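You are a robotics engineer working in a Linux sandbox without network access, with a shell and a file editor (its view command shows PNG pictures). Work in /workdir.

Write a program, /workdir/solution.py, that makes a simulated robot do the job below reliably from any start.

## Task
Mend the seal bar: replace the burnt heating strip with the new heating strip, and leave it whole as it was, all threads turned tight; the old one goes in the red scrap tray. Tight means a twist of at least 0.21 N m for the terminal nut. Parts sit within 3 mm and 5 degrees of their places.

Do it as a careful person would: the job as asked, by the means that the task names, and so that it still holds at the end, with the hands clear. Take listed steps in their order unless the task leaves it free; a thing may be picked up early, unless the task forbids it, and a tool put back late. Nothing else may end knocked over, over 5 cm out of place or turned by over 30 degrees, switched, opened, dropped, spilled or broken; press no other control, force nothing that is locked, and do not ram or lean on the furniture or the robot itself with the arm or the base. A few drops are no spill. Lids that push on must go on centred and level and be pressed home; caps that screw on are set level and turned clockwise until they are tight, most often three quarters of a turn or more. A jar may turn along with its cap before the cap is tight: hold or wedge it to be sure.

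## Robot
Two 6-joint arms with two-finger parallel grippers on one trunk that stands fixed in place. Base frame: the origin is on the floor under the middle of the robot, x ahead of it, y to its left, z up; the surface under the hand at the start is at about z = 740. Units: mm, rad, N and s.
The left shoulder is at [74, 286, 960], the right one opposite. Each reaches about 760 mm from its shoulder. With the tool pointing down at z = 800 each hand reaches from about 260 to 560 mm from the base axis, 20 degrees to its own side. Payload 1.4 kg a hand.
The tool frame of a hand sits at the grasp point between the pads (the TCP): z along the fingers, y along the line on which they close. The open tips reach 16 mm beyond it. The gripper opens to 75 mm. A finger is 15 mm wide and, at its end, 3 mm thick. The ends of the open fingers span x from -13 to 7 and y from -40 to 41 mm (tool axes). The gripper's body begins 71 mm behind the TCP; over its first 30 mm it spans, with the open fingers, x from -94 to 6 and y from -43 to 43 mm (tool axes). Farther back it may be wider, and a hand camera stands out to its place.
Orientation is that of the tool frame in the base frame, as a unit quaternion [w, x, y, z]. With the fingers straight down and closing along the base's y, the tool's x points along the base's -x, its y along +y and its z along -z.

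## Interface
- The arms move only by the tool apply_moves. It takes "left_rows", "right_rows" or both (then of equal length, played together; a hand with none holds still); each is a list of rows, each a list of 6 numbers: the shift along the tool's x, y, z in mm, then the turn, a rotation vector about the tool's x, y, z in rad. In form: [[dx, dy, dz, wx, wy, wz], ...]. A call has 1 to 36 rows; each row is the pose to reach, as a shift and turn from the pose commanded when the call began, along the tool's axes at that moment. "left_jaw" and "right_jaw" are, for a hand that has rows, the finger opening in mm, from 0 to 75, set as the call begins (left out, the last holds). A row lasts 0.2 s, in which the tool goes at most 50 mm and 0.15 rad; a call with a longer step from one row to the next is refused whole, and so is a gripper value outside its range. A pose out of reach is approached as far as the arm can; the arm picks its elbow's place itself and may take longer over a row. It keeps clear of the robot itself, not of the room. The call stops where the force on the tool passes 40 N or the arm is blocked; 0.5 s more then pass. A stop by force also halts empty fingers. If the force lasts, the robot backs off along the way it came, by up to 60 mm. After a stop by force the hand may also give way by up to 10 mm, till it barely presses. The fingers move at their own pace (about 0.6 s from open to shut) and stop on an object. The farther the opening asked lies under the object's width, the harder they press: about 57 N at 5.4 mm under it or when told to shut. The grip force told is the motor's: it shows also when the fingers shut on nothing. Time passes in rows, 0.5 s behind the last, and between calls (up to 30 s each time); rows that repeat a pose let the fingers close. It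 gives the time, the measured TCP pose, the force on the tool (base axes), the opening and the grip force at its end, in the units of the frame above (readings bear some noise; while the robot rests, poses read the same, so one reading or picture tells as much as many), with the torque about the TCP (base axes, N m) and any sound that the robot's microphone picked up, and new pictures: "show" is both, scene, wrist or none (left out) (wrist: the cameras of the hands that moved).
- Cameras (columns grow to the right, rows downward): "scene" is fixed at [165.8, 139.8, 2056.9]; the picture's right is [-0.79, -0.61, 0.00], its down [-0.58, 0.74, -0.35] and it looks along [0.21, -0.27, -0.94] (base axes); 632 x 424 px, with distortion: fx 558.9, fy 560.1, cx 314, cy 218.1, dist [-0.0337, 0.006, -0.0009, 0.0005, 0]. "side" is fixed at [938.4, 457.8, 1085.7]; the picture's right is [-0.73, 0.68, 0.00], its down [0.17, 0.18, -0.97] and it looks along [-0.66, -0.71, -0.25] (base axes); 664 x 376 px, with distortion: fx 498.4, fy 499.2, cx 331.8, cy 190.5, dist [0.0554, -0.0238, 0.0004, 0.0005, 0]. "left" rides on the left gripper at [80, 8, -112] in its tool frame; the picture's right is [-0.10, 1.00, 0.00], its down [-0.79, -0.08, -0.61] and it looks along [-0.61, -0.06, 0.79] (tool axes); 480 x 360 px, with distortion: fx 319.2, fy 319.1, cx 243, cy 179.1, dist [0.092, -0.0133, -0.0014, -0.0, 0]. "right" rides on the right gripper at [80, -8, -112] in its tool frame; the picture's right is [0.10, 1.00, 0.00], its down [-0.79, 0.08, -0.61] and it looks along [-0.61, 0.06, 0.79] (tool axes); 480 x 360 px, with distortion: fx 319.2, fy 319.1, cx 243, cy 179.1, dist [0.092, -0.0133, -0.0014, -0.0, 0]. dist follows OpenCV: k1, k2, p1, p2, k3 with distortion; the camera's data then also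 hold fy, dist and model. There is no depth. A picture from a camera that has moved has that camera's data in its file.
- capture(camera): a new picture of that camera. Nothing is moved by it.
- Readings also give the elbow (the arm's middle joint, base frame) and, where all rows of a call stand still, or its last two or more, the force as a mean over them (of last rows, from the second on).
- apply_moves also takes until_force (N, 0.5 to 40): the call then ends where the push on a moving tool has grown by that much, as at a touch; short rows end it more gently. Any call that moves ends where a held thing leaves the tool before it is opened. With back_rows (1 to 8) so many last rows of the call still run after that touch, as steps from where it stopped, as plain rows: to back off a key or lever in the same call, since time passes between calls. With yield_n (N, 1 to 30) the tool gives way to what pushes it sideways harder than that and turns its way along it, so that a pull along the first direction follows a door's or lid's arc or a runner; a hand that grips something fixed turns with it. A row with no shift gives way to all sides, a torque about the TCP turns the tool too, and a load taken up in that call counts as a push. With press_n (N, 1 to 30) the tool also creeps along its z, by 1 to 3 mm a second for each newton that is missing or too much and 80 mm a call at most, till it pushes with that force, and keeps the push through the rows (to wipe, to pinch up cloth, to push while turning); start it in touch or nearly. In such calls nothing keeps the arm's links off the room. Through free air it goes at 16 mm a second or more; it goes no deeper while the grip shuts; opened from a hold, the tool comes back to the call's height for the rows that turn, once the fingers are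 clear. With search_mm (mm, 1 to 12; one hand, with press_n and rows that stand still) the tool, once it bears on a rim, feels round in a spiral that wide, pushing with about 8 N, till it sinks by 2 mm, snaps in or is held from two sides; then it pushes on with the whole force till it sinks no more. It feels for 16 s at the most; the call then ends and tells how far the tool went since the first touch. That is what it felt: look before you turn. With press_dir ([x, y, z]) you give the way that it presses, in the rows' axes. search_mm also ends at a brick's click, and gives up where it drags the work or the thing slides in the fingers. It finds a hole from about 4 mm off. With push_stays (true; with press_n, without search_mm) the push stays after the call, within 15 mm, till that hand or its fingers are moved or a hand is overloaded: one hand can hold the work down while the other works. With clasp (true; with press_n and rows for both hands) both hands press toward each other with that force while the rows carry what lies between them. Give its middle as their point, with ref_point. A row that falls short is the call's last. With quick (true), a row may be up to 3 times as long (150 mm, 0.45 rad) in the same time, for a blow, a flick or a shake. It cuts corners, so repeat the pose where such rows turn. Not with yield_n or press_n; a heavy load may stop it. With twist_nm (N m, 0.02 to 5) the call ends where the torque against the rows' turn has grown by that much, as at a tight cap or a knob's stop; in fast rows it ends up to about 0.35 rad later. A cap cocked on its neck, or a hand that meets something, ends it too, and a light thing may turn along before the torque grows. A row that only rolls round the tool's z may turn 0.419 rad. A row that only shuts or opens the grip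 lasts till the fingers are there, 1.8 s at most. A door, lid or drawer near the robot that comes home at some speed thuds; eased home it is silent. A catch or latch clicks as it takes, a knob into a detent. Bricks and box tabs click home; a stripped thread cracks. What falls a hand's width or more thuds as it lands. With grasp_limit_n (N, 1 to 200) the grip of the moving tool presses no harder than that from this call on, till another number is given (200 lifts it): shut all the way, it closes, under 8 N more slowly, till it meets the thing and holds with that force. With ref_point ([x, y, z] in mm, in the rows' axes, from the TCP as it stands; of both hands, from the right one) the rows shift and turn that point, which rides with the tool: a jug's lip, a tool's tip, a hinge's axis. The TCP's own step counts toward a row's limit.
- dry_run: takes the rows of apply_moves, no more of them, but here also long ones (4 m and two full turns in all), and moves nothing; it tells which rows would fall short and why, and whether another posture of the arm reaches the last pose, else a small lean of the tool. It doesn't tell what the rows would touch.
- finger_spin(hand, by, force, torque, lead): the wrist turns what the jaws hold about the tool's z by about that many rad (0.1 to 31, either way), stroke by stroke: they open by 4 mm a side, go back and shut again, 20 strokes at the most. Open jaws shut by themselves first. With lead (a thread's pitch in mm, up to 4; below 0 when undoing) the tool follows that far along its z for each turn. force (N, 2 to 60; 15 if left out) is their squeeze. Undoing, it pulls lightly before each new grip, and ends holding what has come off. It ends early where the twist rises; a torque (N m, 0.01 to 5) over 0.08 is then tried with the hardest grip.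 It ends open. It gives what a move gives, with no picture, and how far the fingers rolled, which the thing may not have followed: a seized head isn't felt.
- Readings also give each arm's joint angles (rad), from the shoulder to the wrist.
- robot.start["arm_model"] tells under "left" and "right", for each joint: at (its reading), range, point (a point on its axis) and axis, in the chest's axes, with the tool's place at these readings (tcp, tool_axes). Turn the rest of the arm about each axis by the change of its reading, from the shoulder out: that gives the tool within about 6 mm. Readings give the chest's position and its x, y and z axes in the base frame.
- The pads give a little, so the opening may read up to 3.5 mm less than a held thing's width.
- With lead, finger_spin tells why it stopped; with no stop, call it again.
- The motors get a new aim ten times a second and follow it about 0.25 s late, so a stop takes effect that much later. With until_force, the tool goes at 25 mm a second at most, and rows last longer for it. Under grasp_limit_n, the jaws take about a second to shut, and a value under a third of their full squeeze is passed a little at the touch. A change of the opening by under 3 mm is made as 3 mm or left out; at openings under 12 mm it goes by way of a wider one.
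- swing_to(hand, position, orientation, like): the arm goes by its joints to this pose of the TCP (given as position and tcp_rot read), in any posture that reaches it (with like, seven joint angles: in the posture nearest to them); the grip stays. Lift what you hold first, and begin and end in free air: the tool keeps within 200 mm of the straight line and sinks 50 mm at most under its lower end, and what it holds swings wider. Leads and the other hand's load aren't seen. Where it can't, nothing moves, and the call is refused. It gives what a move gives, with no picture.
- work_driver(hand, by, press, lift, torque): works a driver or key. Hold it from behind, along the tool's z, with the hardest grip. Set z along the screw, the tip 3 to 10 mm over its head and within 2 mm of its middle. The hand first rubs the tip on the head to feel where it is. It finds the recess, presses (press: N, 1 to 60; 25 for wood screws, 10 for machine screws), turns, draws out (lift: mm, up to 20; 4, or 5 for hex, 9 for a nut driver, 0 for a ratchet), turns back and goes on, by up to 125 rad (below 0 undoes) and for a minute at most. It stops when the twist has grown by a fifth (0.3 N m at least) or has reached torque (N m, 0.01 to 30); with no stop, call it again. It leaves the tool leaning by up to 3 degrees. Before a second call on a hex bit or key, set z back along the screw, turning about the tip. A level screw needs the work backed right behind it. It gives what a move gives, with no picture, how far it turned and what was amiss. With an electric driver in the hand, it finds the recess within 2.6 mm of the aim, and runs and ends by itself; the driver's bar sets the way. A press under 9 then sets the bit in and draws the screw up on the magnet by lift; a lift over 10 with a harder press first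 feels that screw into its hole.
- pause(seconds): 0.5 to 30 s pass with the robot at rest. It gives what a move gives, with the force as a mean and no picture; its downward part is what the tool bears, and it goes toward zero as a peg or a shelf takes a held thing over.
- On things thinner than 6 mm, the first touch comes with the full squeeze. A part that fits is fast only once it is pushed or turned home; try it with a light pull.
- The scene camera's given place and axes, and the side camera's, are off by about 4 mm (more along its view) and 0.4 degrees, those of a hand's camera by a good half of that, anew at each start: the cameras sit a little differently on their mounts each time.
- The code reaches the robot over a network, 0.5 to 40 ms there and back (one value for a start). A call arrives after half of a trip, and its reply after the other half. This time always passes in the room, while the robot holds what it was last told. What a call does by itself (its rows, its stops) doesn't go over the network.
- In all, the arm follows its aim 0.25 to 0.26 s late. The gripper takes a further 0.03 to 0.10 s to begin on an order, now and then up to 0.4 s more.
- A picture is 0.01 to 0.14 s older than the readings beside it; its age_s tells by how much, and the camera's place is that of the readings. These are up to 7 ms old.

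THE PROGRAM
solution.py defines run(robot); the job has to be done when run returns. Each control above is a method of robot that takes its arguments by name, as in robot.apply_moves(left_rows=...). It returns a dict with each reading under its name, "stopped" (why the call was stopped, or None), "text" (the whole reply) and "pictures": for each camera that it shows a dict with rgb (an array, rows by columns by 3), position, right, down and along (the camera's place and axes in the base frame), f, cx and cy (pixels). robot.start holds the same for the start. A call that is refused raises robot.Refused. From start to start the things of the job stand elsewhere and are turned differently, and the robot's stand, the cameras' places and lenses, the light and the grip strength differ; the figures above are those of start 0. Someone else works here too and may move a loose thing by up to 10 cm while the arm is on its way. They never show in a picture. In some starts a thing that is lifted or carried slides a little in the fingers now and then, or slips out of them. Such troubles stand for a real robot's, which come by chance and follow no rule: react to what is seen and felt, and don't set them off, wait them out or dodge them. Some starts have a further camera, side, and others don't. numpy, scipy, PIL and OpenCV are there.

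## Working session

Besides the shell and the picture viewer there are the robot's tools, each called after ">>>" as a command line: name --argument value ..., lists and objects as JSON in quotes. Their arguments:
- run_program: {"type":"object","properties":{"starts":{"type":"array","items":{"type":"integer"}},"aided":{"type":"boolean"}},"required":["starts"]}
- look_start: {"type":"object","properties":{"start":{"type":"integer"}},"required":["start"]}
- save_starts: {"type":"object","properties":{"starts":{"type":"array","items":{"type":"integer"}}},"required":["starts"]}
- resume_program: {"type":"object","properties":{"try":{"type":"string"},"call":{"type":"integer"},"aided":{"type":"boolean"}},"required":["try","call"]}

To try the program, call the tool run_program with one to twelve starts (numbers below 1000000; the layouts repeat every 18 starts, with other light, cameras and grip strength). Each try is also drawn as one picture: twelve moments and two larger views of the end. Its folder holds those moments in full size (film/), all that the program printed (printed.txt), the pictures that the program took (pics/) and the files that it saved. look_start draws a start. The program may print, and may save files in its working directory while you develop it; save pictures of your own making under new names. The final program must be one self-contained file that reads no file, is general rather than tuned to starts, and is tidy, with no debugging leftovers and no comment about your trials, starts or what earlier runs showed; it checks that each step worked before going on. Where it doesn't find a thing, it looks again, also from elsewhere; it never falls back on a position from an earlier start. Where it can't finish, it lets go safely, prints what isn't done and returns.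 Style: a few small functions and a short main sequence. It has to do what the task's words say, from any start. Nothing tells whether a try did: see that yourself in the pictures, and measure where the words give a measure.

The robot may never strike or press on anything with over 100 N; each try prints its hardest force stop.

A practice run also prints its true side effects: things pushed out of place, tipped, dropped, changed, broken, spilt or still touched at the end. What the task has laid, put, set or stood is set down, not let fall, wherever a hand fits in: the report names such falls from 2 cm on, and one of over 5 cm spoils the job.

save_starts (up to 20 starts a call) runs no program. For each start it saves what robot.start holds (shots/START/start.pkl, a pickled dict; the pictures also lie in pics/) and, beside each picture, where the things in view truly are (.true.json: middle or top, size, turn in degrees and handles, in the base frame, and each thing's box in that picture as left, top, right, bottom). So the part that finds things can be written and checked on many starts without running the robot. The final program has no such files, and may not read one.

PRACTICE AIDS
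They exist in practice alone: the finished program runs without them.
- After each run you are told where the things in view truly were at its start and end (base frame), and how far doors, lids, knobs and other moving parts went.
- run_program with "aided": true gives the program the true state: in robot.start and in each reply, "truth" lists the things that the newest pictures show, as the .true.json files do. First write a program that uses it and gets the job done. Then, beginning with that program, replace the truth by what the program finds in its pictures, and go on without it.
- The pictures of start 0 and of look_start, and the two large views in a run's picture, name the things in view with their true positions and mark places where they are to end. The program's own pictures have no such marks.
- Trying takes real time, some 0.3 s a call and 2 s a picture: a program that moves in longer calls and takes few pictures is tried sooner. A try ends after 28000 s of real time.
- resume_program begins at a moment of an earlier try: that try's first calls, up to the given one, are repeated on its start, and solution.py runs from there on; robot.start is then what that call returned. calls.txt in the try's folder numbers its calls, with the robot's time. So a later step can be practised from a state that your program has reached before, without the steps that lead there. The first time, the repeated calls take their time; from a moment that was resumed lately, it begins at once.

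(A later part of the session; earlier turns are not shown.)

```bash
cd /workdir && cat dev/sol.sh && cat dev/dbg.py && cat dev/t101.py
```

```text
#!/bin/bash
cat > /workdir/solution.py <<X
import sys
sys.path.insert(0,'/workdir/dev')
import dbg
def run(robot):
    dbg.go(robot$1)
X
date
"dev wrapper: logging, overlays, checkpoints"
import sys,time,pickle,traceback
sys.path.insert(0,'/workdir/dev')
import main
from main import *
np.set_printoptions(suppress=True,precision=1,linewidth=220)
deg=np.radians
def overlay(view, movers, others=(), k=2, gain=0.7):
    o = Outline(view, list(movers), list(others))
    im = cv2.resize((255 * (view.rgb[..., ::-1] / 255) ** gain).astype(np.uint8), None, fx=k, fy=k, interpolation=cv2.INTER_CUBIC)
    if len(o.P):
        off, found = o.measure(2.5)
        for p, d, f in zip(view.pixels(o.xy), off, found):
            cv2.circle(im, tuple(np.round(((p + .5) * k - .5) * 8).astype(int)), 8, (255, 0, 0) if f > .4 and abs(d) < 1 else (0, 0, 255), -1, cv2.LINE_AA, 3)
    return im
def six(v): return '(%.1f %.1f %.1f|%.1f %.1f %.1f)'%(*v[:3],*np.degrees(v[3:]))
def yaw_of(T): return np.degrees(np.arctan2(T[1,0],T[0,0]))
class Logged:
    def __init__(s, robot):
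        s.robot, s.start, s.Refused, s.log, s.n = robot, robot.start, robot.Refused, [dict(call='start', r=robot.start,n=0)], 0
    def __getattr__(s, name):
        if name.startswith('__'): raise AttributeError(name)
        def f(**kw):
            r = getattr(s.robot, name)(**kw); s.n += 1
            s.log.append(dict(call=name, kw=kw, r=r, n=s.n))
            odd=[k for k in r if ' ' in k and not k.startswith(('left_','right_','chest','stops so far')) and 'joints allow' not in k]
            if r.get('stopped') or odd: say('  !!',s.n,(r.get('stopped') or '').split(';')[0],[(k,r[k]) for k in odd if not k.startswith('stopped')][:4])
            return r
        return f
    def __reduce__(s): return (type(None), ())
    def truths(s,*names):
        r=[l['r'] for l in s.log if 'truth' in l['r'] and l['r'].get('pictures')]
        return [(t['name'][:9],t.get('centre'),t.get('yaw'),t.get('tilt')) for t in r[-1]['truth'] if 'centre' in t and any(n in t['name'] for n in names)] if r else ''
OUT=None;R=None;last={};FITS=[]
SOLIDS={'jig':'JIG','seal bar':'BAR','scrap tray':'TRAY','strip rest':'REST','new strip':'NEW_STRIP','burnt strip':'OLD_STRIP','cover':'COVER','end clamp':'CLAMP','terminal nut':'NUT','palm':'PALM','stand':'STAND'}
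def slim(p): return (p.name+('' if p.name!='finger' else '+' if p.solids[0].corners[:,1].max()>1 else '-'),p.place.copy())
def fat(name,place): return Part(name,main.FINGERS[1 if name[-1]=='+' else -1] if name.startswith('finger') else getattr(main,SOLIDS[name]),place)
def records(run):
    log={l['n']:l['r'] for l in pickle.load(open(f'/workdir/runs/{run}/log.pkl','rb'))}
    for f in pickle.load(open(f'/workdir/runs/{run}/fits.pkl','rb')):
        r=log[f['n']];f=dict(f)
        if not r.get('pictures'): continue
        f['view']=View(list(r['pictures'].values())[0],f['place']);f['truth']=r.get('truth');f['camera']=list(r['pictures'])[0]
        f['movers']=[fat(*p) for p in f['movers']];f['others']=[fat(*p) for p in f['others']];yield f
def say(*a):
    print(*a,file=OUT,flush=True)
def patch(cls,name):
    def deco(f):
        old=getattr(cls,name)
        setattr(cls,name,lambda *a,**k:f(old,*a,**k))
    return deco
@patch(main,'fit')
def _(old,view,movers,*a,**k):
    r=old(view,movers,*a,**k);last.setdefault('fits',[]).append((movers[0].name,r[1]))
    FITS.append(dict(n=R.n if R else 0,place=view.place.copy(),movers=[slim(p) for p in movers],others=[slim(p) for p in a[0]],args=a[1:],kw=k,result=r));return r
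@patch(main,'search')
def _(old,view,movers,*a):
    rs=list(old(view,movers,*a));say('  search',movers[0].name,' | '.join('%.2f %s %.1f'%(w,(m@movers[0].place)[:3,3],yaw_of(m@movers[0].place)) for w,m in rs));return rs
@patch(main,'likely_places')
def _(old,view,movers,odds,backdrop=None):
    rs=list(old(view,movers,odds,backdrop))
    if backdrop: say('  changes',R.n,movers[0].name,' | '.join('%.2f %s %.0f'%(w,P[:2,3],yaw_of(P)) for w,P in rs))
    return rs
@patch(Arm,'orient')
def _(old,A,*a):
    T=A.where();n=len(last.setdefault('fits',[]));r=old(A,*a)
    if any(f[1] for f in last['fits'][n:]): last['line']+=' | jig '+'/'.join('%.2f'%f[1] for f in last['fits'][n:])+(' arm'+six(gap(A.where(),T)) if r else ' unclear')
    return r
@patch(Arm,'sight')
def _(old,A,movers,others,doubt,*a):
    T=A.where();m=old(A,movers,others,doubt,*a);sh=last['fits'][-1][1];P=movers[0].place
    if sh: last['line']+=' | %s %.2f'%(movers[0].name[:9],sh)+('' if m is None else ' %.1f %.1f %.1f %.1f°'%(*gap(m@P,P)[:3],np.degrees(gap(m@P,P)[5]))+(' pitch %.1f'%np.degrees((m@P)[2,0]) if abs((m@P)[2,0])>1e-3 else ''))
    return m
@patch(Arm,'sight_load')
def _(old,A,others):
    F=flat(z=12);H=A.gripped;n=len(last['fits']);alone=last.get('line') is None
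    if alone: last['line']=''
    try: old(A,others)
    finally:
        last['line']+=' | load '+'/'.join('%.2f'%f[1] for f in last['fits'][n:])+six(gap(inv(F)@A.hold@inv(H)@F,np.eye(4)))
        if alone: say('  held',R.n,last['line']);last['line']=None;cv2.imwrite(f'ov_{R.n:03d}.jpg',overlay(A.view,[A.load],A.hand()))
@patch(Bench,'check_far_end')
def _(old,B,part):
    try: return old(B,part)
    finally:
        fs=[f for f in FITS[-2:] if f['movers'][0][0]==part.name]
        say('  far end',' | '.join('%.2f %s'%(f['result'][1],carry(inv(part.place)@f['result'][0]@part.place,(part.tail,0,0))-(part.tail,0,0)) for f in fs))
@patch(Arm,'picture')
def _(old,A):
    m=A.mount;old(A);last['view']=v=A.view
    if not A.errors.errors: say('  fingers %.2f'%last['fits'][-1][1],six(gap(A.mount,m)))
    return v
@patch(Bench,'look')
def _(old,B,A,*t,**k):
    last['line']=''
    try: return old(B,A,*t,**k)
    finally:
        if A.load:
            P=inv(B.bar.place)@A.load.place;e={'new strip':-158,'cover':-144}.get(A.load.name,0)
            if abs(P[1,3])<10: last['line']+=' at %s'%carry(P,(e,0,0))+(' far %s'%carry(P,(-e,0,0)) if e else '')
        say('  look',R.n,last['line']+'');last['line']=None;cv2.imwrite(f'ov_{R.n:03d}.jpg',overlay(last['view'],B.parts,A.hand()))
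@patch(Arm,'move')
def _(old,A,*g,**k):
    try: return old(A,*g,**k)
    finally:
        r=R.log[-1]['r']
        if VERBOSE and k.get('pace')!=4 and (k.get('pace',35)<8 or len(g)>2 or not g or VERBOSE>1) and A.side+'_opening' in r:
            say('    move',R.n,A.side[0],six(gap(A.where(),g[-1])) if g else '','F',np.array(r[A.side+'_ft_force']),'M %.2f jaw %.1f'%(A.twist,A.opening))
@patch(Bench,'plan')
def _(old,B,part,support,places):
    t=time.time();c,A,grip,turn,k=r=old(B,part,support,places);P=support.place@places[k]
    say('  plan %.1fs cost %.1f'%(time.time()-t,c),A.side,'lean %.0f'%np.degrees(np.arccos(-grip[2,2])),'grip',grip[:3,3],'to',P[:3,3],'%.0f'%yaw_of(P));return r
@patch(Bench,'face')
def _(old,B,nut,way):
    A,g=r=old(B,nut,way);say('  face',A.side,'lean %.0f'%np.degrees(np.arccos(-g[0][2,2])),len(g));return r
VERBOSE=1
def _mishap(self,*a):
    Exception.__init__(self,*a);say('  MISHAP',R.n,*a,'<'.join(f.name for f in traceback.extract_stack()[-2:-9:-1] if f.filename.endswith('main.py')))
Mishap.__init__=_mishap
@patch(Bench,'offset')
def _(old,B,part,seat):
    P=inv(B.bar.place@seat)@part.place;say('    at',old(B,part,seat),carry(P,(part.tail,0,0)) if part.tail else '');return old(B,part,seat)
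def lie(P): return '%s yaw %.0f z-axis %s'%(P[:3,3],yaw_of(P),np.round(P[:3,2]*100).astype(int))
@patch(Bench,'likeliest')
def _(old,B,A,part,*a):
    n0=len(FITS);r=old(B,A,part,*a);best={}
    for f in FITS[n0:]:
        z=f['movers'][0][1][2,:3];k='U' if z[2]>.9 else 'D' if z[2]<-.9 else 'L' if z[1]>.9 else 'R' if z[1]<-.9 else 'E' if abs(z[0])>.9 else 'T';best[k]=max(best.get(k,0),f['result'][1])
    del FITS[n0:];last['ways']=last.get('ways','')+' {'+' '.join('%s%.0f'%(k,v*100) for k,v in best.items())+'}';return r
@patch(Bench,'pin')
def _(old,B,A,part,*a):
    ways=last.pop('ways','')
    if last.get('line') is not None: return old(B,A,part,*a)
    last['line']=''
    try: return old(B,A,part,*a)
    finally:
        say('  pin',R.n,last['line'],lie(part.place),'astray'*int(part.astray),ways,R.truths(part.name[:3] if part.tail>150 else part.name[-4:]));last['line']=None
        cv2.imwrite(f'ov_{R.n:03d}.jpg',overlay(A.view,B.parts,A.hand()))
@patch(Bench,'take')
def _(old,B,A,part,grip):
    if part.fallen() and not part.tail:
        G=part.refuge[0].place@part.refuge[1];say('  tumble',A.side,'lean %.0f -> %.0f'%tuple(np.degrees(np.arcsin((P@grip)[2,0]*-1)) for P in (part.place,G)),'to',lie(G))
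    return old(B,A,part,grip)
View.__getstate__=lambda v:{k:x for k,x in v.__dict__.items() if k not in ('rgb','slopes')}
def _set(v,d): v.__dict__.update(d,rgb=d['pic']['rgb'].astype(np.float32),slopes={})
View.__setstate__=_set
def refresh(B):
    if isinstance(B.at_first[0],View): B.at_first=[B.at_first[0]]*3,B.at_first[1]
    F=Bench(type('X',(),dict(start=pickle.load(open('/workdir/shots/0/start.pkl','rb')))))
    def allparts(b): return [b.jig,b.bar,b.tray,b.rest,b.new,b.old,b.cover,*b.clamps,*b.nuts]
    for p,f in zip(allparts(B),allparts(F)): p.__dict__.update({k:v for k,v in f.__dict__.items() if k!='place' and (k not in ('lay','refuge','lost','astray','undone') or k not in p.__dict__)})
    for o,f in [(B,F),*zip(B.arms,F.arms)]: o.__dict__.update({k:v for k,v in f.__dict__.items() if k not in o.__dict__})
    B.arms[1].other,B.arms[0].other=B.arms
    return B
def go(robot,resume=None,until=None,extra=None,back=0,drops=(),carried=0.25):
    global OUT,R,DICE
    DICE=np.random.default_rng(int(sum(p['rgb'].sum() for p in robot.start.get('pictures',{}).values()))+len(drops))
    OUT=open('dbg.txt','w');R=robot=Logged(robot);first=0
    try:
        if resume:
            R.n=resume[1];first,B=pickle.load(open('/workdir/runs/%s/ck_%d.pkl'%resume,'rb'));B.robot=R;first-=back
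            for A in B.arms:
                A.robot=R
                if 'tucked' in A.__dict__: A.aside=0 if A.__dict__.pop('tucked') else None
            refresh(B)
        else: B=Bench(R)
        steps=steps_of(B)
        for k in range(first,until or len(steps)):
            name,step,*parts=steps[k];say('STEP',k,name,'n=%d t=%.0f'%(R.n,R.log[-1]['r'].get('t',0)))
            last['drop']=k in drops and ('carry' if DICE.random()<carried else 'rise')
            B.persist(step,*parts)
            say('  truth',R.truths('heating','cover','end clamp','terminal'))
            for A in B.arms: A.view=None
            pickle.dump((k+1,B),open(f'ck_{R.n}.pkl','wb'))
        if extra: extra(B)
        else: B.withdraw()
        say('DONE')
    except Exception as e:
        say(traceback.format_exc());print('FAILED',repr(e))
    finally:
        pickle.dump(R.log,open('log.pkl','wb'));pickle.dump(FITS,open('fits.pkl','wb'))
TRACE=0
def trace(A,what):
    if TRACE:
        r=R.capture(camera=A.side);cv2.imwrite(f'tr_{R.n:03d}.jpg',r['pictures'][A.side]['rgb'][...,::-1])
        say('    trace',R.n,what,'tip z %.1f'%carry(A.where(),(0,0,14.7))[2],R.truths('end clamp','terminal'))
@patch(Bench,'stroke')
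def _(old,B,A,*a,**k):
    r=old(B,A,*a,**k);trace(A,'stroke');return r
@patch(Bench,'swing_back')
def _(old,B,A,*a,**k):
    r=old(B,A,*a,**k);trace(A,'back');return r
@patch(Bench,'creep')
def _(old,B,A,*a,**k):
    r=old(B,A,*a,**k)
    if r: trace(A,'crept')
    return r

def touch(B):
    "how deep are the fingertips truly"
    nut=B.nuts[0]
    for A in B.arms:
        for lean in deg([0,30]):
            H=B.heights()
            c=[(A.strain(T,H)+min(abs(norm(s[:2,3]-e[:2])-80)+abs(gap(s,flat(yaw=np.arctan2(*(e-s[:3,3])[1::-1])))[5])*60 for e in carry(B.bar.place,[(-140,0,0),(140,0,0)]))/20,T) for s in B.spots(nut) if norm(s[:2,3]-B.bar.place[:2,3])<260 for T in [s@pinch((0,0,0),0,lean)]]
            cost,T=min(c,key=lambda x:x[0])
            if cost>4: continue
            B.use(A,T[:3,3]);A.goto(up(T,110),jaw=30);B.look(A);A.goto(up(T,25));B.look(A)
            zs=[]
            for z in (8,6,4,2,0,-2,-4,-6):
                A.move(up(T,z),pace=2);zs.append(carry(A.where(),(-1.2+6.1*lean,0,14.7))[2]-TABLE)
            B.look(A)
            say('TOUCH',A.side,'lean %.0f'%np.degrees(lean),np.array(zs),'seen',np.array([min(p.corners()[:,2]) for p in A.hand()[:2]])-TABLE,'F',R.log[-2]['r'][A.side+'_ft_force'])
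            A.rise()
    B.withdraw()

def drop(A):
    last['drop']=None;P=A.load.place
    for jaw in (A.opening+3.5,0): A.read(R.apply_moves(**{A.side+'_rows':[[0]*6],A.side+'_jaw':float(jaw)}))
    R.pause(seconds=2);R.capture(camera='scene')
    say('  DROP',A.load.name,'at',P[:3,3],'->',R.truths(A.load.name[:3] if A.load.tail>150 else A.load.name[-4:]));raise Mishap('dropped')
@patch(Arm,'rise')
def _(old,A,**k):
    if A.load and last.get('drop')=='rise':
        A.move(up(A.where(),DICE.uniform(28,50)),pace=7);drop(A)
    return old(A,**k)
@patch(Arm,'goto')
def _(old,A,*g,**k):
    if A.load and last.get('drop')=='carry':
        path=A.track(g,20);A.send(A.led(path[:int(DICE.uniform(0,1)*len(path))+1]));drop(A)
    return old(A,*g,**k)
@patch(Bench,'rub')
def _(old,B,A,part,grip,way):
    say('  drag',R.n,A.side,part.name,np.array(way[0]),np.array(way[-1]));return old(B,A,part,grip,way)
"clamp yaw (truth, relative to the bar) through the tightening steps"
import pickle,glob,re,sys
for d in sorted(x for a in sys.argv[1:] for x in glob.glob('/workdir/runs/%s*'%a)):
    t=open(d+'/dbg.txt').read()
    if 'STEP 14' not in t: continue
    log=pickle.load(open(d+'/log.pkl','rb'));S={int(m[0]):int(m[1]) for m in re.findall(r'STEP (\d+) .* n=(\d+)',t)};S[15]=9999
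    nuts=[x for x in log[0]['r']['truth'] if x['name']=='end clamp'];o=[]
    for k in 11,12,13,14:
        tr={}
        for l in log:
            if S[k]<l['n']<=S[k+1] and l['r'].get('pictures'):
                for c in l['r']['truth']:
                    if c['name']=='end clamp':
                        i=min((0,1),key=lambda i:abs(nuts[i]['centre'][1]-c['centre'][1]));y=round((c['yaw']-nuts[i]['yaw']+180)%360-180)
                        s=tr.setdefault(i,[])
                        if not s or abs(s[-1]-y)>1: s.append(y)
        lean=re.findall(r'face (\w)\w+ lean (\d+) (\d+)',t.split('STEP %d '%k)[1].split('STEP')[0])
        if k%2==0 or any(len(v)>1 for v in tr.values()): o.append('S%d %s %s'%(k,' '.join(lean[0]) if lean else '',[v for v in tr.values() if len(v)>1]))
    print(d[14:],' | '.join(o))
```

```bash
cd /workdir && sed -n 1,42p dev/main.py && sed -n 156,242p dev/main.py
```

```text
"""Replaces the burnt heating strip of a seal bar.

Every part is known as a small solid model. The scene camera finds the parts roughly. The hand cameras then lay the
models' outlines on their pictures, which tells where a part is, how it sits in the fingers and how far the arm's own
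readings are off. Poses are 4 x 4 matrices; lengths are in mm and angles in rad.
"""
from contextlib import suppress
from copy import copy
from itertools import chain, product

import cv2
import numpy as np
from numpy.linalg import inv, norm
from scipy.linalg import block_diag
from scipy.ndimage import distance_transform_edt, label
from scipy.spatial import ConvexHull
from scipy.spatial.transform import Rotation

TABLE = 740.0       # height of the bench
STUD = 158.0        # the two studs stand this far from the middle of the bar
STUD_TOP = 65.0     # heights over the bench: the top of a stud,
SHANK = 54.0        # the shoulder under its thread
CARRY = 90.0        # and the level at which things are carried
CELL = 3.0          # grain of the map of the bench
MAP = np.mgrid[60:820:CELL, -640:500:CELL].transpose(1, 2, 0)
LEANS = np.radians([0, 12, 22, 30, 38, 45])    # of the hand at work,
TILTS = np.radians(np.linspace(-30, 48, 6))    # and when it turns a fallen part over
NUT_TURNS = 6.0     # turns between a tight nut and a free one, at 1 mm a turn
BESIDE = 5.5        # a part that sinks farther than this from a stud has missed it
ALOOF = 0.75        # a part between the fingers looks so much farther off than it is
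FAINT = 0.2         # share of its outline by which a part counts as glimpsed,
SEEN = 0.33         # as seen
CLEAR = 0.47        # and as seen clearly
TIGHT = 0.38        # twist (N m) to be read at a tight nut, with the friction of the wrist,
AMPLE = 0.46        # and the one at which to stop at once
ATTEMPTS = 8
BEAM = (185, 455, 880)    # the beam that bears the arms, with some room round it, ends at this x, y and z
DOWN = np.diag([-1.0, 1, -1, 1])    # the tool, pointing down
TAPS = [0.85 * k ** 0.5 * np.array([np.cos(2.4 * k), np.sin(2.4 * k)]) for k in range(28)]    # where to feel for a stud


class Mishap(Exception):
def finger(side):
    """Only the tip has edges to be looked for; the rest just hides things."""
    cuts = [(14.7, -7, 0, 2.7), (-8, -26.4, 0.3, 6.7), (-45, -64, 0.3, 21), (-70, -94, -2, 30)]
    rings = [[(x, side * y, z) for x in (4.6, back) for y in (inner, outer)] for z, back, inner, outer in cuts]
    return [Solid(rings[k] + rings[k + 1], BLACK, 0 if k else 1.5) for k in range(3)]


ENDS = (1, -1)
YAWS = [flat(yaw=k * np.pi / 9) for k in range(18)]
FINGERS = {side: finger(side) for side in ENDS}
PALM = [box((-94, 6), (-70, 70), (-100, -60), BLACK, 0)]
STAND = [box((-82, 160), (-430, 430), (793, 858), BLACK, 0)]
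JIG = [box((-189.7, 189.7), (-33.5, 33.5), (0, 4), PLATE, 5)] + [
    box(np.multiply(a, x), np.multiply(b, y), (4, 18.7), STEEL)
    for a in ENDS for b in ENDS for x, y in (((161.5, 179), (19.5, 25.1)), ((179, 184.2), (2.5, 25.1)))]
BAR = [box((-175, 175), (-15.8, 15.8), (4, 26), STEEL, 4), box((-148, 148), (-3.5, 3.5), (26, 36), BROWN, 4)] + [
    disc(a * STUD, *rest) for a in ENDS
    for rest in ((10, (26, 36), BROWN), (2.95, (36, STUD_TOP), STEEL))]
EYELETS = [disc(a * STUD, 11, (0.5, 3.6), BRASS) for a in ENDS]
NEW_STRIP, OLD_STRIP = ([box((-148.5, 148.5), (-7, 7), (0, 4), colour, 4)] + EYELETS for colour in (MICA, BURNT))
COVER = [box((-144, 144), (-10.9, 10.9), (13, 16), TAN), box((-130, 130), (-8, 8), (12.98, 13), SHADE, 0)] + [
    box((-x, x), np.multiply(a, y), *rest) for a in ENDS
    for x, y, *rest in ((144, (8, 10.9), (0, 13), TAN), (130, (7.98, 8), (0.02, 13), SHADE, 0))]
CLAMP = [box((-12.8, 13), (-12.8, 12.8), (0.3, 13.7), BLACK, 2), box((13, 25.8), (-12.8, 12.8), (3.5, 13.7), BLACK, 2),
         disc(0, 3.7, (0.28, 13.72), (8, 8, 8))]
NUT = [disc(0, 13.85, (5.3, 15.7), BRASS), disc(0, 7, (0, 5.3), BRASS), disc(0, 3.6, (-0.02, 15.72), (55, 52, 20))]
REST = [box((-102, 102), (-13, 13), (0, 3), PLATE, 5)] + [
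    box((a * 102, a * 118), (-50, 50), (0, 14), PLATE) for a in ENDS]
TRAY = [box((-186, 186), (-39, 39), (0, 4), RED, 0)] + [    # only the outside of its rim shows as an edge
    box(np.multiply(a, x), np.multiply(a, y), z, RED, spacing) for a in ENDS for x, y, z, spacing in (
        ((-186, 186), (35, 41.5), (0, 24), 0), ((-176, 176), (41, 41.8), (22, 24), 5),
        ((183, 189), (-38, 38), (0, 24), 0), ((188.5, 189.3), (-28, 28), (22, 24), 3))]


def lengthwise(xs, z):
    """Grips at some points along a long part."""
    return [((x, 0, z), 0) for x in xs]


class Part:
    """A thing and its place. `turns` are the yaws at which it looks the same, `falls` the other ways in which it can
    lie, `span` its three sizes between the fingers, `grips` the points and headings at which the fingertips may
    hold it, `spare` more of these that only serve off the bar, `core` the point by which it is turned over, `seat` its
    place on the bar, `rims` the levels at which it may catch on the way there and `tail` the distance to the end of a
    long part."""

    def __init__(self, name, solids, place=None, turns=2, falls=(), span=(), grips=(), spare=(), core=(0, 0, 0),
                 seat=np.eye(4), rims=(), tail=0.0):
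        self.name, self.solids, self.place = name, solids, place
        self.span, self.grips, self.spare, self.core, self.seat, self.tail = span, grips, spare, core, seat, tail
        self.rims = np.subtract(rims, seat[2, 3])
        self.spine = np.outer(np.linspace(-tail, tail, 7 if tail else 1), (1, 0, 0))
        self.turns = [flat(yaw=2 * np.pi * k / turns) for k in range(turns)]
        self.rests = [pose(turn=np.radians((roll, pitch, 0))) for roll, pitch in ((0, 0), *falls)]
        self.lay = self.refuge = None     # where it last lay, and where it can be set down
        self.lost = self.astray = False   # whether it has to be found anew, and whether it may lie askew on something
        self.undone = 0.0                 # the turns by which it is unscrewed

    def at(self, place):
        twin = copy(self)
        twin.place = place
        return twin

    def moved(self, motion):
        return self.at(motion @ self.place)

    def corners(self):
        return carry(self.place, np.concatenate([solid.corners for solid in self.solids]))

    def width(self, grip):
        return norm(self.span * grip[:3, 1])

    def resting(self, place, level):
        """The place, raised or lowered till the part touches the level."""
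        return up(place, level - self.at(place).corners()[:, 2].min())

    def upright(self):
        """The place that the part would have if it had not rolled over."""
        rest = max(self.rests, key=lambda rest: rest[2, :3] @ self.place[2, :3])
        return self.place @ inv(self.resting(pose(self.core) @ rest @ inv(pose(self.core)), 0))

    def fallen(self):
        return self.astray or self.place[2, 2] < 0.999


# ---------------------------------------------------------------- seeing
```

```bash
cd /workdir && sed -n 818,845p dev/main.py && sed -n 929,965p dev/main.py && sed -n 1085,1442p dev/main.py && sed -n 1545,1583p dev/main.py
```

```text
class Bench:
    """What is on the bench, and what the arms can do with it."""

    def __init__(self, robot):
        self.robot, self.arms = robot, [Arm(robot, "left", 0.0), Arm(robot, "right", -1.45)]
        self.arms[1].other, self.arms[0].other = self.arms
        self.top, self.jig, self.bar = Part("bench top", [], np.eye(4)), Part("jig", JIG), Part("seal bar", BAR)
        self.tray, self.rest = Part("scrap tray", TRAY), Part("strip rest", REST)
        self.new = Part("new strip", NEW_STRIP, span=(338, 14, 4), grips=lengthwise([-134], -5),
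                        spare=lengthwise([-50, 50, 134], -5), seat=flat(z=36), rims=(STUD_TOP, SHANK), tail=STUD)
        self.old = Part("burnt strip", OLD_STRIP, span=(338, 14, 4), grips=lengthwise([-40, 40, 100], -4.5),
                        spare=lengthwise([-134, 134], -4.5), seat=flat(z=36), tail=STUD)
        self.cover = Part("cover", COVER, falls=[(90, 0), (-90, 0), (180, 0)], span=(288, 22, 16),
                          grips=lengthwise([-120], 4), spare=lengthwise([-40, 40, 120], 4), core=(0, 0, 8),
                          seat=flat(z=27), rims=[40], tail=144)
        self.clamps = [Part("end clamp", CLAMP, turns=1, falls=[(90, 0), (-90, 0), (180, 0), (0, -90)],
                            span=(39, 26, 14), grips=[((2, 0, 2), 0), ((2, 0, 2), np.pi)], core=(6.5, 0, 7),
                            spare=[((6.5, 0, 2), np.pi / 2), ((6.5, 0, 2), -np.pi / 2)],
                            seat=flat(end * STUD, 0, 40, np.pi * (end > 0)), rims=(STUD_TOP, SHANK)) for end in ENDS]
        self.nuts = [Part("terminal nut", NUT, turns=12, falls=[(0, 35), (0, 90), (0, 180)], span=(28, 28, 16),
                          grips=[((0, 0, 2.5), 0)], core=(0, 0, 10.5),
                          seat=flat(end * STUD, 0, SHANK), rims=[STUD_TOP]) for end in ENDS]
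        self.mounted = [self.bar, self.old, self.cover, *self.clamps, *self.nuts]
        self.parts, self.strange, self.at_first = [], np.zeros(MAP.shape[:2]), None
        self.attempt, self.dice = 0, np.random.default_rng(0)

    def but(self, *parts):
        return [part for part in self.parts if part not in parts]
    def look(self, arm, *targets):
        """Takes a picture by the hand, and by it corrects the arm, the bar, the targets and the load. Tells whether the
        bar was seen clearly."""
        arm.picture()
        firm = [part for part in self.mounted if part is self.bar or part in self.nuts and part not in targets]
        slack = [part for part in self.mounted if part not in firm and (part.tail or part not in targets)]
        clear = arm.orient([self.jig, *firm], slack, self.but(self.jig, *firm, *slack))
        if not arm.errors.errors:
            raise Mishap(f"the {arm.side} hand does not see the jig")
        if clear:
            centred = self.jig.place @ inv(self.bar.place)    # the bar has a little play in its jig
            motion = arm.sight([part.moved(centred) for part in firm], self.but(*firm), loose(0.8, 0.3), 0, CLEAR)
            for part in self.mounted if motion is not None else []:
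                part.place = motion @ centred @ part.place
        for part in targets:
            if part in self.clamps and part in self.mounted:
                swivels = [self.bar.place @ part.seat @ turn for turn in YAWS]
                part.place = self.likeliest(arm, part, self.doubt(part), swivels)[0]
            self.pin(arm, part, self.doubt(part), FAINT if part.fallen() else SEEN)
            if part in self.mounted:
                part.place[2, 3] = max(part.place[2, 3], TABLE + part.seat[2, 3])
        if arm.load:
            arm.sight_load(self.but(arm.load))
        return clear

    def doubt(self, part, mm=4):
        """How far a part may be from where it is thought to be."""
        if part in self.mounted and part in self.nuts:
            return leeway(0.5, 0.5, 2, 0, 0, 0)
        axes = block_diag(flat(yaw=heading_of(part.place))[:3, :3], part.place[:3, :3])
        if part in self.mounted and part is self.cover:
            return axes @ leeway(6, 1.5, 0.1, 0, 0, 0.7) @ axes.T
        if part.astray:
            return axes @ leeway(mm, mm, mm / 2, 8, *((3, 1.5) if part.tail else (8, 8))) @ axes.T
        return loose(1.5 if part in self.mounted else mm, 10 if part in self.clamps + self.nuts else 0.7)

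    def likeliest(self, arm, part, doubt, guesses):
            return self.plan(part, support, places)[0]
        return np.inf

    def approach(self, arm, part, grip, margin=16):
        """Brings the fingers to the part, looking on the way. They are open by a margin more than its width."""
        self.use(arm, part.place[:3, 3])
        high, arm.width = up(part.place @ grip @ flat(z=-40), 20), part.width(grip)
        arm.travel(up(high, max(0, TABLE + CARRY + 15 - high[2, 3])), jaw=arm.width + margin)
        self.look(arm, part)
        arm.goto(up(part.place @ grip, 18), pace=20)
        self.look(arm, part)
        goal = part.place @ grip
        arm.goto(goal, pace=6)
        sag = gap(goal, arm.where())[2]
        if sag > 3:    # a stretched arm may come to rest too low
            arm.move(up(goal, 18), up(goal, sag - 1.5), pace=6)
        if sag < -15:
            arm.rise()
            raise Mishap(f"the fingers do not get down to the {part.name}")

    def take(self, arm, part, grip):
        self.approach(arm, part, grip, 10 if part.tail and self.crowding(part, part.place @ grip) > 1 else 16)
        arm.move(jaw=0)
        part.lost = not arm.pinches()
        if part.lost:
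            raise Mishap(f"the fingers missed the {part.name}")
        offset = gap(inv(arm.where()) @ part.place @ grip, np.eye(4)) * [1, 0, 1, 0, 1, 0]
        arm.hold = arm.gripped = nudge(np.eye(4), offset) @ inv(grip)
        arm.load, part.lay = part, part.place
        self.mounted = [other for other in self.mounted if other is not part]
        arm.rise(pace=7)
        self.look(arm)

    def let_go(self, arm, part):
        """Opens the fingers and looks whether the part stays at its place, or how it has tipped."""
        arm.move(arm.where())
        arm.move(up(arm.where(), 25), pace=10, jaw=arm.width + 16)
        if part.fallen():
            self.examine(part)
        else:
            self.look(arm, part)

    def put(self, arm, support, place):
        """Sets the load down at a place on the support. What has to end under the beam is slid there, tail first."""
        def over(height, slid=1.0):
            return arm.holding(support.place @ place, height, (way * (1 - slid), 0), 25 * (way > 0 and height > 10))

        goal = support.place @ place
        way = max(0, BEAM[0] + 15 - carry(goal, (-arm.load.tail, 0, 0))[0]) / max(goal[0, 0], 0.5)
        arm.travel(over(CARRY - 5, 0))
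        arm.goto(over(30, 0), pace=20)
        tray_in_view = support is self.tray and way < 60
        self.look(arm, *([support] if tray_in_view else []))
        arm.goto(over(16, 0), over(16), pace=15)
        arm.move(over(10), over(-4), pace=3)
        if norm(gap(arm.where(), over(0))[:3]) > 45:
            part, heights = arm.load, self.heights(arm.load)
            spot = min(self.spots(part), default=part.lay,
                       key=lambda T: arm.effort(arm.holding(T), heights) + self.whim())
            part.refuge = self.top, spot
            raise Mishap(f"the {part.name} has not got to its place")
        self.let_go(arm, arm.unload(support.place @ place))

    def offset(self, part, seat):
        """Where a part, or the tail of a long one, is from a seat on the bar."""
        return carry(inv(self.bar.place @ seat) @ part.place, (-part.tail, 0, 0)) + (part.tail, 0, 0)

    def poised(self, arm, seat, height, spot=(0, 0), far=None, sway=0.0):
        """The pose of the tool that has the load at a height over a seat on the bar. The far end of a long load stays
        clear of the rims unless its height is given."""
        far = max(arm.load.rims[0], height) + 8 if far is None else far
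        return arm.holding(self.bar.place @ seat, height, spot, far - height, sway)

    def tap(self, arm, seat, rim, last, spot):
        """Lifts the load over a rim, lowers it at another spot and tells where from the rim's middle it then is."""
        arm.move(*[self.poised(arm, seat, rim + z, xy) for z, xy in ((4.5, last), (4.5, spot), (-6.5, spot))], pace=4)
        return self.offset(arm.load, up(seat, rim))

    def sink(self, arm, seat, rim, last, middle):
        """Taps round the middle till the load sinks below a rim, and gives the spot where it did. Where the rim is felt
        to be higher than thought, the seat is raised to match."""
        for spot in TAPS + middle:
            felt, last = self.tap(arm, seat, rim, last, spot), spot
            if felt[2] < -3.4 and norm(felt[:2]) < (8 if arm.load.tail else BESIDE):
                return spot
            seat[2, 3] += max(felt[2], 0)
        raise Mishap(f"the {arm.load.name} does not go on")

    def descend(self, arm, seat, floor):
        """Feels the load's way down to the floor over its seat. A first tap beside the mark tells the true level. A
        long part goes tail first, as the camera shows that end; its far end sways as it sinks, till it catches."""
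        part = arm.load
        backwards, sideways = (inv(self.bar.place @ seat) @ arm.where())[:2, :2].T
        middle = -ALOOF * backwards
        spot = middle + 6.5 * sideways
        seat = up(seat, max(-3, self.tap(arm, seat, part.rims[0], spot, spot)[2]))
        for rim in part.rims:
            spot = middle = self.sink(arm, seat, rim, spot, middle)
        if part.tail:
            arm.move(*[self.poised(arm, seat, 2.5 + (rim - 8) * 0.8 ** k, spot + (np.sin(1.3 * k), 0),
                                   (part.rims[0] + 8) * (1 - k / 32), 5 * np.sin(0.8 * k) * np.sin(0.1 * k) ** 0.5)
                       for k in range(32)])
            arm.move(self.poised(arm, seat, -1.5, spot, far=-1), pace=5)
        else:    # a clamp is kept off the cover's end
            arm.move(self.poised(arm, seat, floor - 3.5, spot - (2.5 * (part in self.clamps), 0)), pace=3)
        arm.picture()
        arm.sight_load(self.but(part))
        if self.offset(part, seat)[2] > floor + (5 if part.tail else 2.7):
            raise Mishap(f"the {part.name} does not go down")
        if part in self.nuts and self.look(arm) and norm(self.offset(part, seat)[:2]) > BESIDE:
            raise Mishap("the nut has gone down beside its stud")

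    def thread(self, arm, seat):
        """Brings the load over a stud, or the cover over the strip, and leaves it on its seat."""
        part, floor = arm.load, NUT_TURNS * (arm.load in self.nuts)
        arm.travel(self.poised(arm, seat, CARRY + 5 - seat[2, 3]))
        self.look(arm)
        arm.goto(self.poised(arm, seat, part.rims[0] + (16 if part is self.cover else 8)), pace=12)
        if not self.look(arm):
            raise Mishap("the bar is not seen clearly")
        self.descend(arm, seat, floor)
        self.mounted.append(arm.unload(up(self.bar.place @ seat, floor)))
        if part is self.cover:
            self.centre(arm, seat)
        self.let_go(arm, part)
        if part is self.cover and abs(self.offset(part, seat)[0] - ALOOF) > 1.5 + 0.2 * self.attempt:
            raise Mishap("the cover is not midway between the studs")
        if part.tail:
            self.check_far_end(part)

    def centre(self, arm, seat):
        """Slides the cover on the bar till it leaves room for both clamps."""
        goal = arm.where()
        for _ in range(4):
            self.look(arm, self.cover)
            miss, before = self.offset(self.cover, seat)[:2] - (ALOOF, 0), arm.where()
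            if abs(miss[0]) < 0.8:
                break
            goal = pose(-self.cover.place[:3, :2] @ miss) @ goal
            arm.move(goal)
            self.cover.place = flat(*gap(arm.where(), before)[:2]) @ self.cover.place

    def check_far_end(self, part):
        arm = self.peer(part, [(part.tail - 10, 0, 0)])
        level, caught = leeway(1.5, 1, 0.7, 0.3, 0.1, 0.2), leeway(1.5, 1, 0.7, 2, 3, 1)
        near_end = part.place @ flat(-part.tail)
        motion = wary_fit(arm.view, [part], self.but(part) + arm.hand(), near_end, level, caught, 0.12)[0]
        if 2 * part.tail * (motion @ part.place)[2, 0] > 9:
            raise Mishap(f"the far end of the {part.name} is not down")

    def transfer(self, part, support, places):
        """Moves a part to one of the places on the support. Gives the arm and its grip."""
        if part.tail and part not in self.mounted:
            self.drag_clear(part, *self.plan(part, support, places)[1:4])
        _, arm, grip, turn, k = self.plan(part, support, places)
        part.place = part.place @ turn
        stance = inv(part.upright()) @ part.place
        if support is not self.bar:
            part.refuge = support, places[k] @ stance
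        elif part not in self.mounted:
            part.refuge = self.top, part.place
        self.take(arm, part, inv(stance) @ grip)
        if support is self.bar:
            self.thread(arm, places[k])
        else:
            self.put(arm, *part.refuge)
        return arm, grip

    def deliver(self, part, support, place):
        """Moves a part to a place on the support. One that lies badly for that is first laid more handily."""
        self.retrieve(part)
        places = [place @ turn for turn in part.turns]
        direct = self.cost(part, support, places)
        if direct > 7:
            least, arm, grip = self.plan(part.at(support.place @ place), support, places)[:3]
            heights = self.heights(part)
            spots = [spot for spot in self.spots(part) if arm.effort(spot @ grip, heights) < 2]
            if self.cost(part, self.top, spots) + least + 3 < direct:
                self.transfer(part, self.top, spots)
        self.transfer(part, support, places)

    def park(self, part):
        """Lays a part on the bench. The cover may also go on the strip rest, beside the new strip."""
        self.retrieve(part)
        spots = self.spots(part)
        if part is self.cover:
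            side = -np.sign((inv(self.rest.place) @ self.new.place)[1, 3])
            spots += [self.rest.place @ flat(0, 25 * side, 14) @ turn for turn in part.turns]
        self.transfer(part, self.top, spots)

    def scrapped(self):
        return not self.old.lost and (np.abs(carry(inv(self.tray.place), self.old.corners())) < (187, 39, 20)).all()

    def scrap(self):
        if not self.scrapped():
            self.deliver(self.old, self.tray, flat(z=5))
        with suppress(Mishap):
            self.find([self.tray], self.tray.place)
        if not self.scrapped():
            raise Mishap("the burnt strip is not in the tray")

    def refit(self, part):
        self.deliver(part, self.bar, part.seat)

    # ------------------------------------------------------------ the nuts

    def sweep(self, nut, way):
        """The arm that can turn the nut farthest, and the grips of one stroke. That runs anticlockwise for the way 1
        and clockwise for -1."""
        heights, options = self.heights(), []
        for arm, lean in product(self.arms, LEANS):
            point = (0, 0, 8.5 + 3 * lean)    # high enough for the fingers to miss the clamp
            grips = [pinch(point, arm.bearing(nut.place[:3, 3]) + way * h, lean) for h in np.linspace(-1.2, 1.2, 19)]
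            efforts = np.array([arm.effort(nut.place @ grip, heights) for grip in grips])
            runs = label(efforts < max(2, self.attempt))[0]
            for run in range(1, runs.max() + 1):
                steps = np.flatnonzero(runs == run)
                worth = len(steps) / 7 - efforts[steps].mean() - lean ** 2 - self.whim()
                options.append((worth, arm, grips[steps[0]:steps[-1] + 1]))
        _, arm, grips = max(options, key=lambda o: o[0], default=(0, None, []))
        if len(grips) < 4:
            raise Mishap("neither arm can turn the nut")
        return arm, grips

    def face(self, nut, way):
        """Brings a hand round the nut to turn it. The choice is made again once that arm knows its errors."""
        nut.place = pose(nut.place[:3, 3])
        for _ in range(2):
            arm, grips = self.sweep(nut, way)
            self.use(arm, nut.place[:3, 3])
        for grip in grips[-1], grips[len(grips) // 2]:
            arm.travel(up(nut.place @ grip, 38), jaw=nut.span[1] + 16)
            self.look(arm, nut)
        self.approach(arm, nut, self.deepened(nut, grips)[0])
        return arm, grips

    def deepened(self, nut, grips):
        """The higher the nut stands over its clamp, the deeper the fingers may take it."""
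        return [up(grip, -0.7 * (nut.place[2, 3] - TABLE - nut.seat[2, 3])) for grip in grips]

    def stroke(self, arm, nut, grips, twist=None):
        """Shuts the fingers on the nut and turns it through the grips. One that is nearly free is pressed down."""
        before, push = arm.where(), 3.5 if nut.undone > NUT_TURNS - 1.5 else 0.2
        arm.move(*[up(nut.place @ grip, -push) for grip in self.deepened(nut, grips[1:])], jaw=0, twist=twist)
        if not arm.pinches():
            raise Mishap("the fingers missed the nut")
        turns = gap(arm.where(), before)[5] / (2 * np.pi)
        nut.undone, nut.place = nut.undone + turns, up(nut.place, turns)
        nut.place[2, 3] = np.clip(nut.place[2, 3], TABLE + nut.seat[2, 3], TABLE + nut.seat[2, 3] + NUT_TURNS)

    def swing_back(self, arm, nut, grips):
        """Opens the fingers and takes them back to the first grip, high enough to miss the clamp."""
        lifts = np.minimum(5, np.minimum(2.5 * np.arange(len(grips)), 1.5 * np.arange(len(grips))[::-1]))
        goals = [up(nut.place @ grip, lift) for grip, lift in zip(self.deepened(nut, grips[::-1]), lifts)]
        arm.move(*goals, jaw=arm.width + 12)

    def nut_height(self, arm, nut, *others):
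        """Lets go of the nut and sees how far it stands over its seat. The other parts are looked at, too."""
        arm.move(up(arm.where(), 22), pace=10, jaw=arm.width + 16)
        self.look(arm, nut, *others)
        return nut.place[2, 3] - TABLE - nut.seat[2, 3]

    def unscrew(self, nut, turns):
        """Goes on till the nut is undone by so many turns in all."""
        arm, grips = self.face(nut, 1)
        self.stroke(arm, nut, grips)
        while nut.undone < turns:
            self.swing_back(arm, nut, grips)
            self.stroke(arm, nut, grips)
        height = self.nut_height(arm, nut)
        if height < turns - 2.5:
            nut.undone = height
            raise Mishap("the nut has not come up")

    def take_off(self, nut):
        """Unscrews a nut and lays it aside. One that has gone missing in its last turn is off already."""
        if nut.undone < NUT_TURNS + (-1 if nut.lost else 0.1):
            self.unscrew(nut, NUT_TURNS + 0.5)
        self.park(nut)

    def askew(self, clamp):
        return abs(gap(clamp.place, self.bar.place @ clamp.seat)[5]) > np.radians(3)

    def straighten(self, clamp):
        """Takes a clamp by its lip, beside the nut, and turns it into line with the bar."""
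        arm, grip = self.plan(clamp, self.bar, [clamp.seat])[1:3]
        self.approach(arm, clamp, flat(17) @ grip)
        clamp.place = self.bar.place @ clamp.seat
        arm.move(clamp.place @ flat(17) @ grip, jaw=0)
        self.let_go(arm, clamp)

    def creep(self, arm, nut, end):
        """Turns on in small steps, up to the grip `end` at most, and tells whether the nut has come tight. For a
        margin, it goes on for a few steps more unless the twist is ample."""
        T, twists, axis = arm.where(), [arm.twist], pose(nut.place[:3, 3])
        while twists[-1] < AMPLE and max(twists[:-3], default=0) < TIGHT:
            if max(twists) < TIGHT and gap(T, nut.place @ end)[5] < 0.04:
                return False
            T = axis @ flat(yaw=-0.06) @ inv(axis) @ T
            arm.move(T)
            twists.append(arm.twist)
        arm.move(arm.where())
        return True

    def tighten(self, nut, clamp):
        if nut.lost and self.offset(nut, nut.seat)[2] > NUT_TURNS - 1:
            self.refit(nut)
        if self.askew(clamp):
            if nut.undone < 0.3:
                self.unscrew(nut, 0.3)
            self.straighten(clamp)
        arm, grips = self.face(nut, -1)
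        while True:
            self.stroke(arm, nut, grips, twist=0.2)
            tight = self.creep(arm, nut, grips[-1])
            if tight or nut.undone < -3:
                break
            self.swing_back(arm, nut, grips)
        nut.undone, height = 0.0, self.nut_height(arm, nut, clamp)
        if height > 2.5 or not tight:
            nut.undone = height
            raise Mishap("the nut has not come tight")
        if self.askew(clamp):
            raise Mishap("the clamp has turned under the nut")

    # ------------------------------------------------------------ mishaps

    def withdraw(self, but=None):
        for arm in self.arms:
            if arm is not but and arm.aside != 0:
                arm.tuck()

    def note_drop(self, arm):
        """A load that drops while it is lifted off its seat is expected back there. Any other is lost."""
        part, seat = arm.load, self.bar.place @ arm.load.seat
        part.lost = any(norm((T - seat)[:2, 3]) > 15 for T in (part.place, part.lay))
        arm.unload(part.lay)
        self.mounted += [] if part.lost else [part]

    def free_hands(self):
        """Opens the fingers. What they still hold is set down first, unless it has not come away at all."""
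        for arm in self.arms:
            if arm.holds() and norm(gap(arm.load.place, arm.load.lay)[:3]) < 6:
                arm.load.undone = min(arm.load.undone, NUT_TURNS - 1)
                self.note_drop(arm)
            if arm.holds():
                support, place = arm.load.refuge
                arm.rise()
                if support.lost:
                    arm.travel(arm.holding(arm.load.lay, TABLE + CARRY - arm.load.lay[2, 3]))
                    support.lost = False
                    self.find([support], support.place)
                self.put(arm, support, place)
            elif arm.aside is None:
                if arm.load:
                    self.note_drop(arm)
                arm.move(jaw=min(arm.opening + 14, 55))

    def persist(self, step, *parts):
        """Does a step. After a mishap it frees the hands and starts the step over."""
        for self.attempt in range(ATTEMPTS):
            try:
                if self.attempt:
                    self.free_hands()
                for arm in self.arms if self.attempt == 2 else []:
                    arm.rise()
                    arm.errors = Errors()
                return step(*parts)
            except Mishap as mishap:
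                print(mishap)
        raise Mishap(f"giving up after {ATTEMPTS} attempts")


def steps_of(bench):
    steps = [("find the parts", bench.survey)]
    steps += [("take off a nut", bench.take_off, nut) for nut in bench.nuts]
    steps += [("take off a clamp", bench.park, clamp) for clamp in bench.clamps]
    steps += [("take off the cover", bench.park, bench.cover), ("scrap the burnt strip", bench.scrap)]
    steps += [("fit the new strip", bench.refit, bench.new), ("put the cover back", bench.refit, bench.cover)]
    steps += [("put a clamp back", bench.refit, clamp) for clamp in bench.clamps]
    for nut, clamp in zip(bench.nuts, bench.clamps):
        steps += [("put a nut back", bench.refit, nut), ("tighten it", bench.tighten, nut, clamp)]
    return steps


def run(robot):
    bench = Bench(robot)
    steps = steps_of(bench)
    try:
        while steps:
            bench.persist(*steps[0][1:])
            steps.pop(0)
    except (Mishap, robot.Refused) as mishap:
        print(f"{mishap}; not done:", ", ".join(step[0] for step in steps))
    for finish in bench.free_hands, bench.withdraw:
        with suppress(Mishap, robot.Refused):
            bench.persist(finish)
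```

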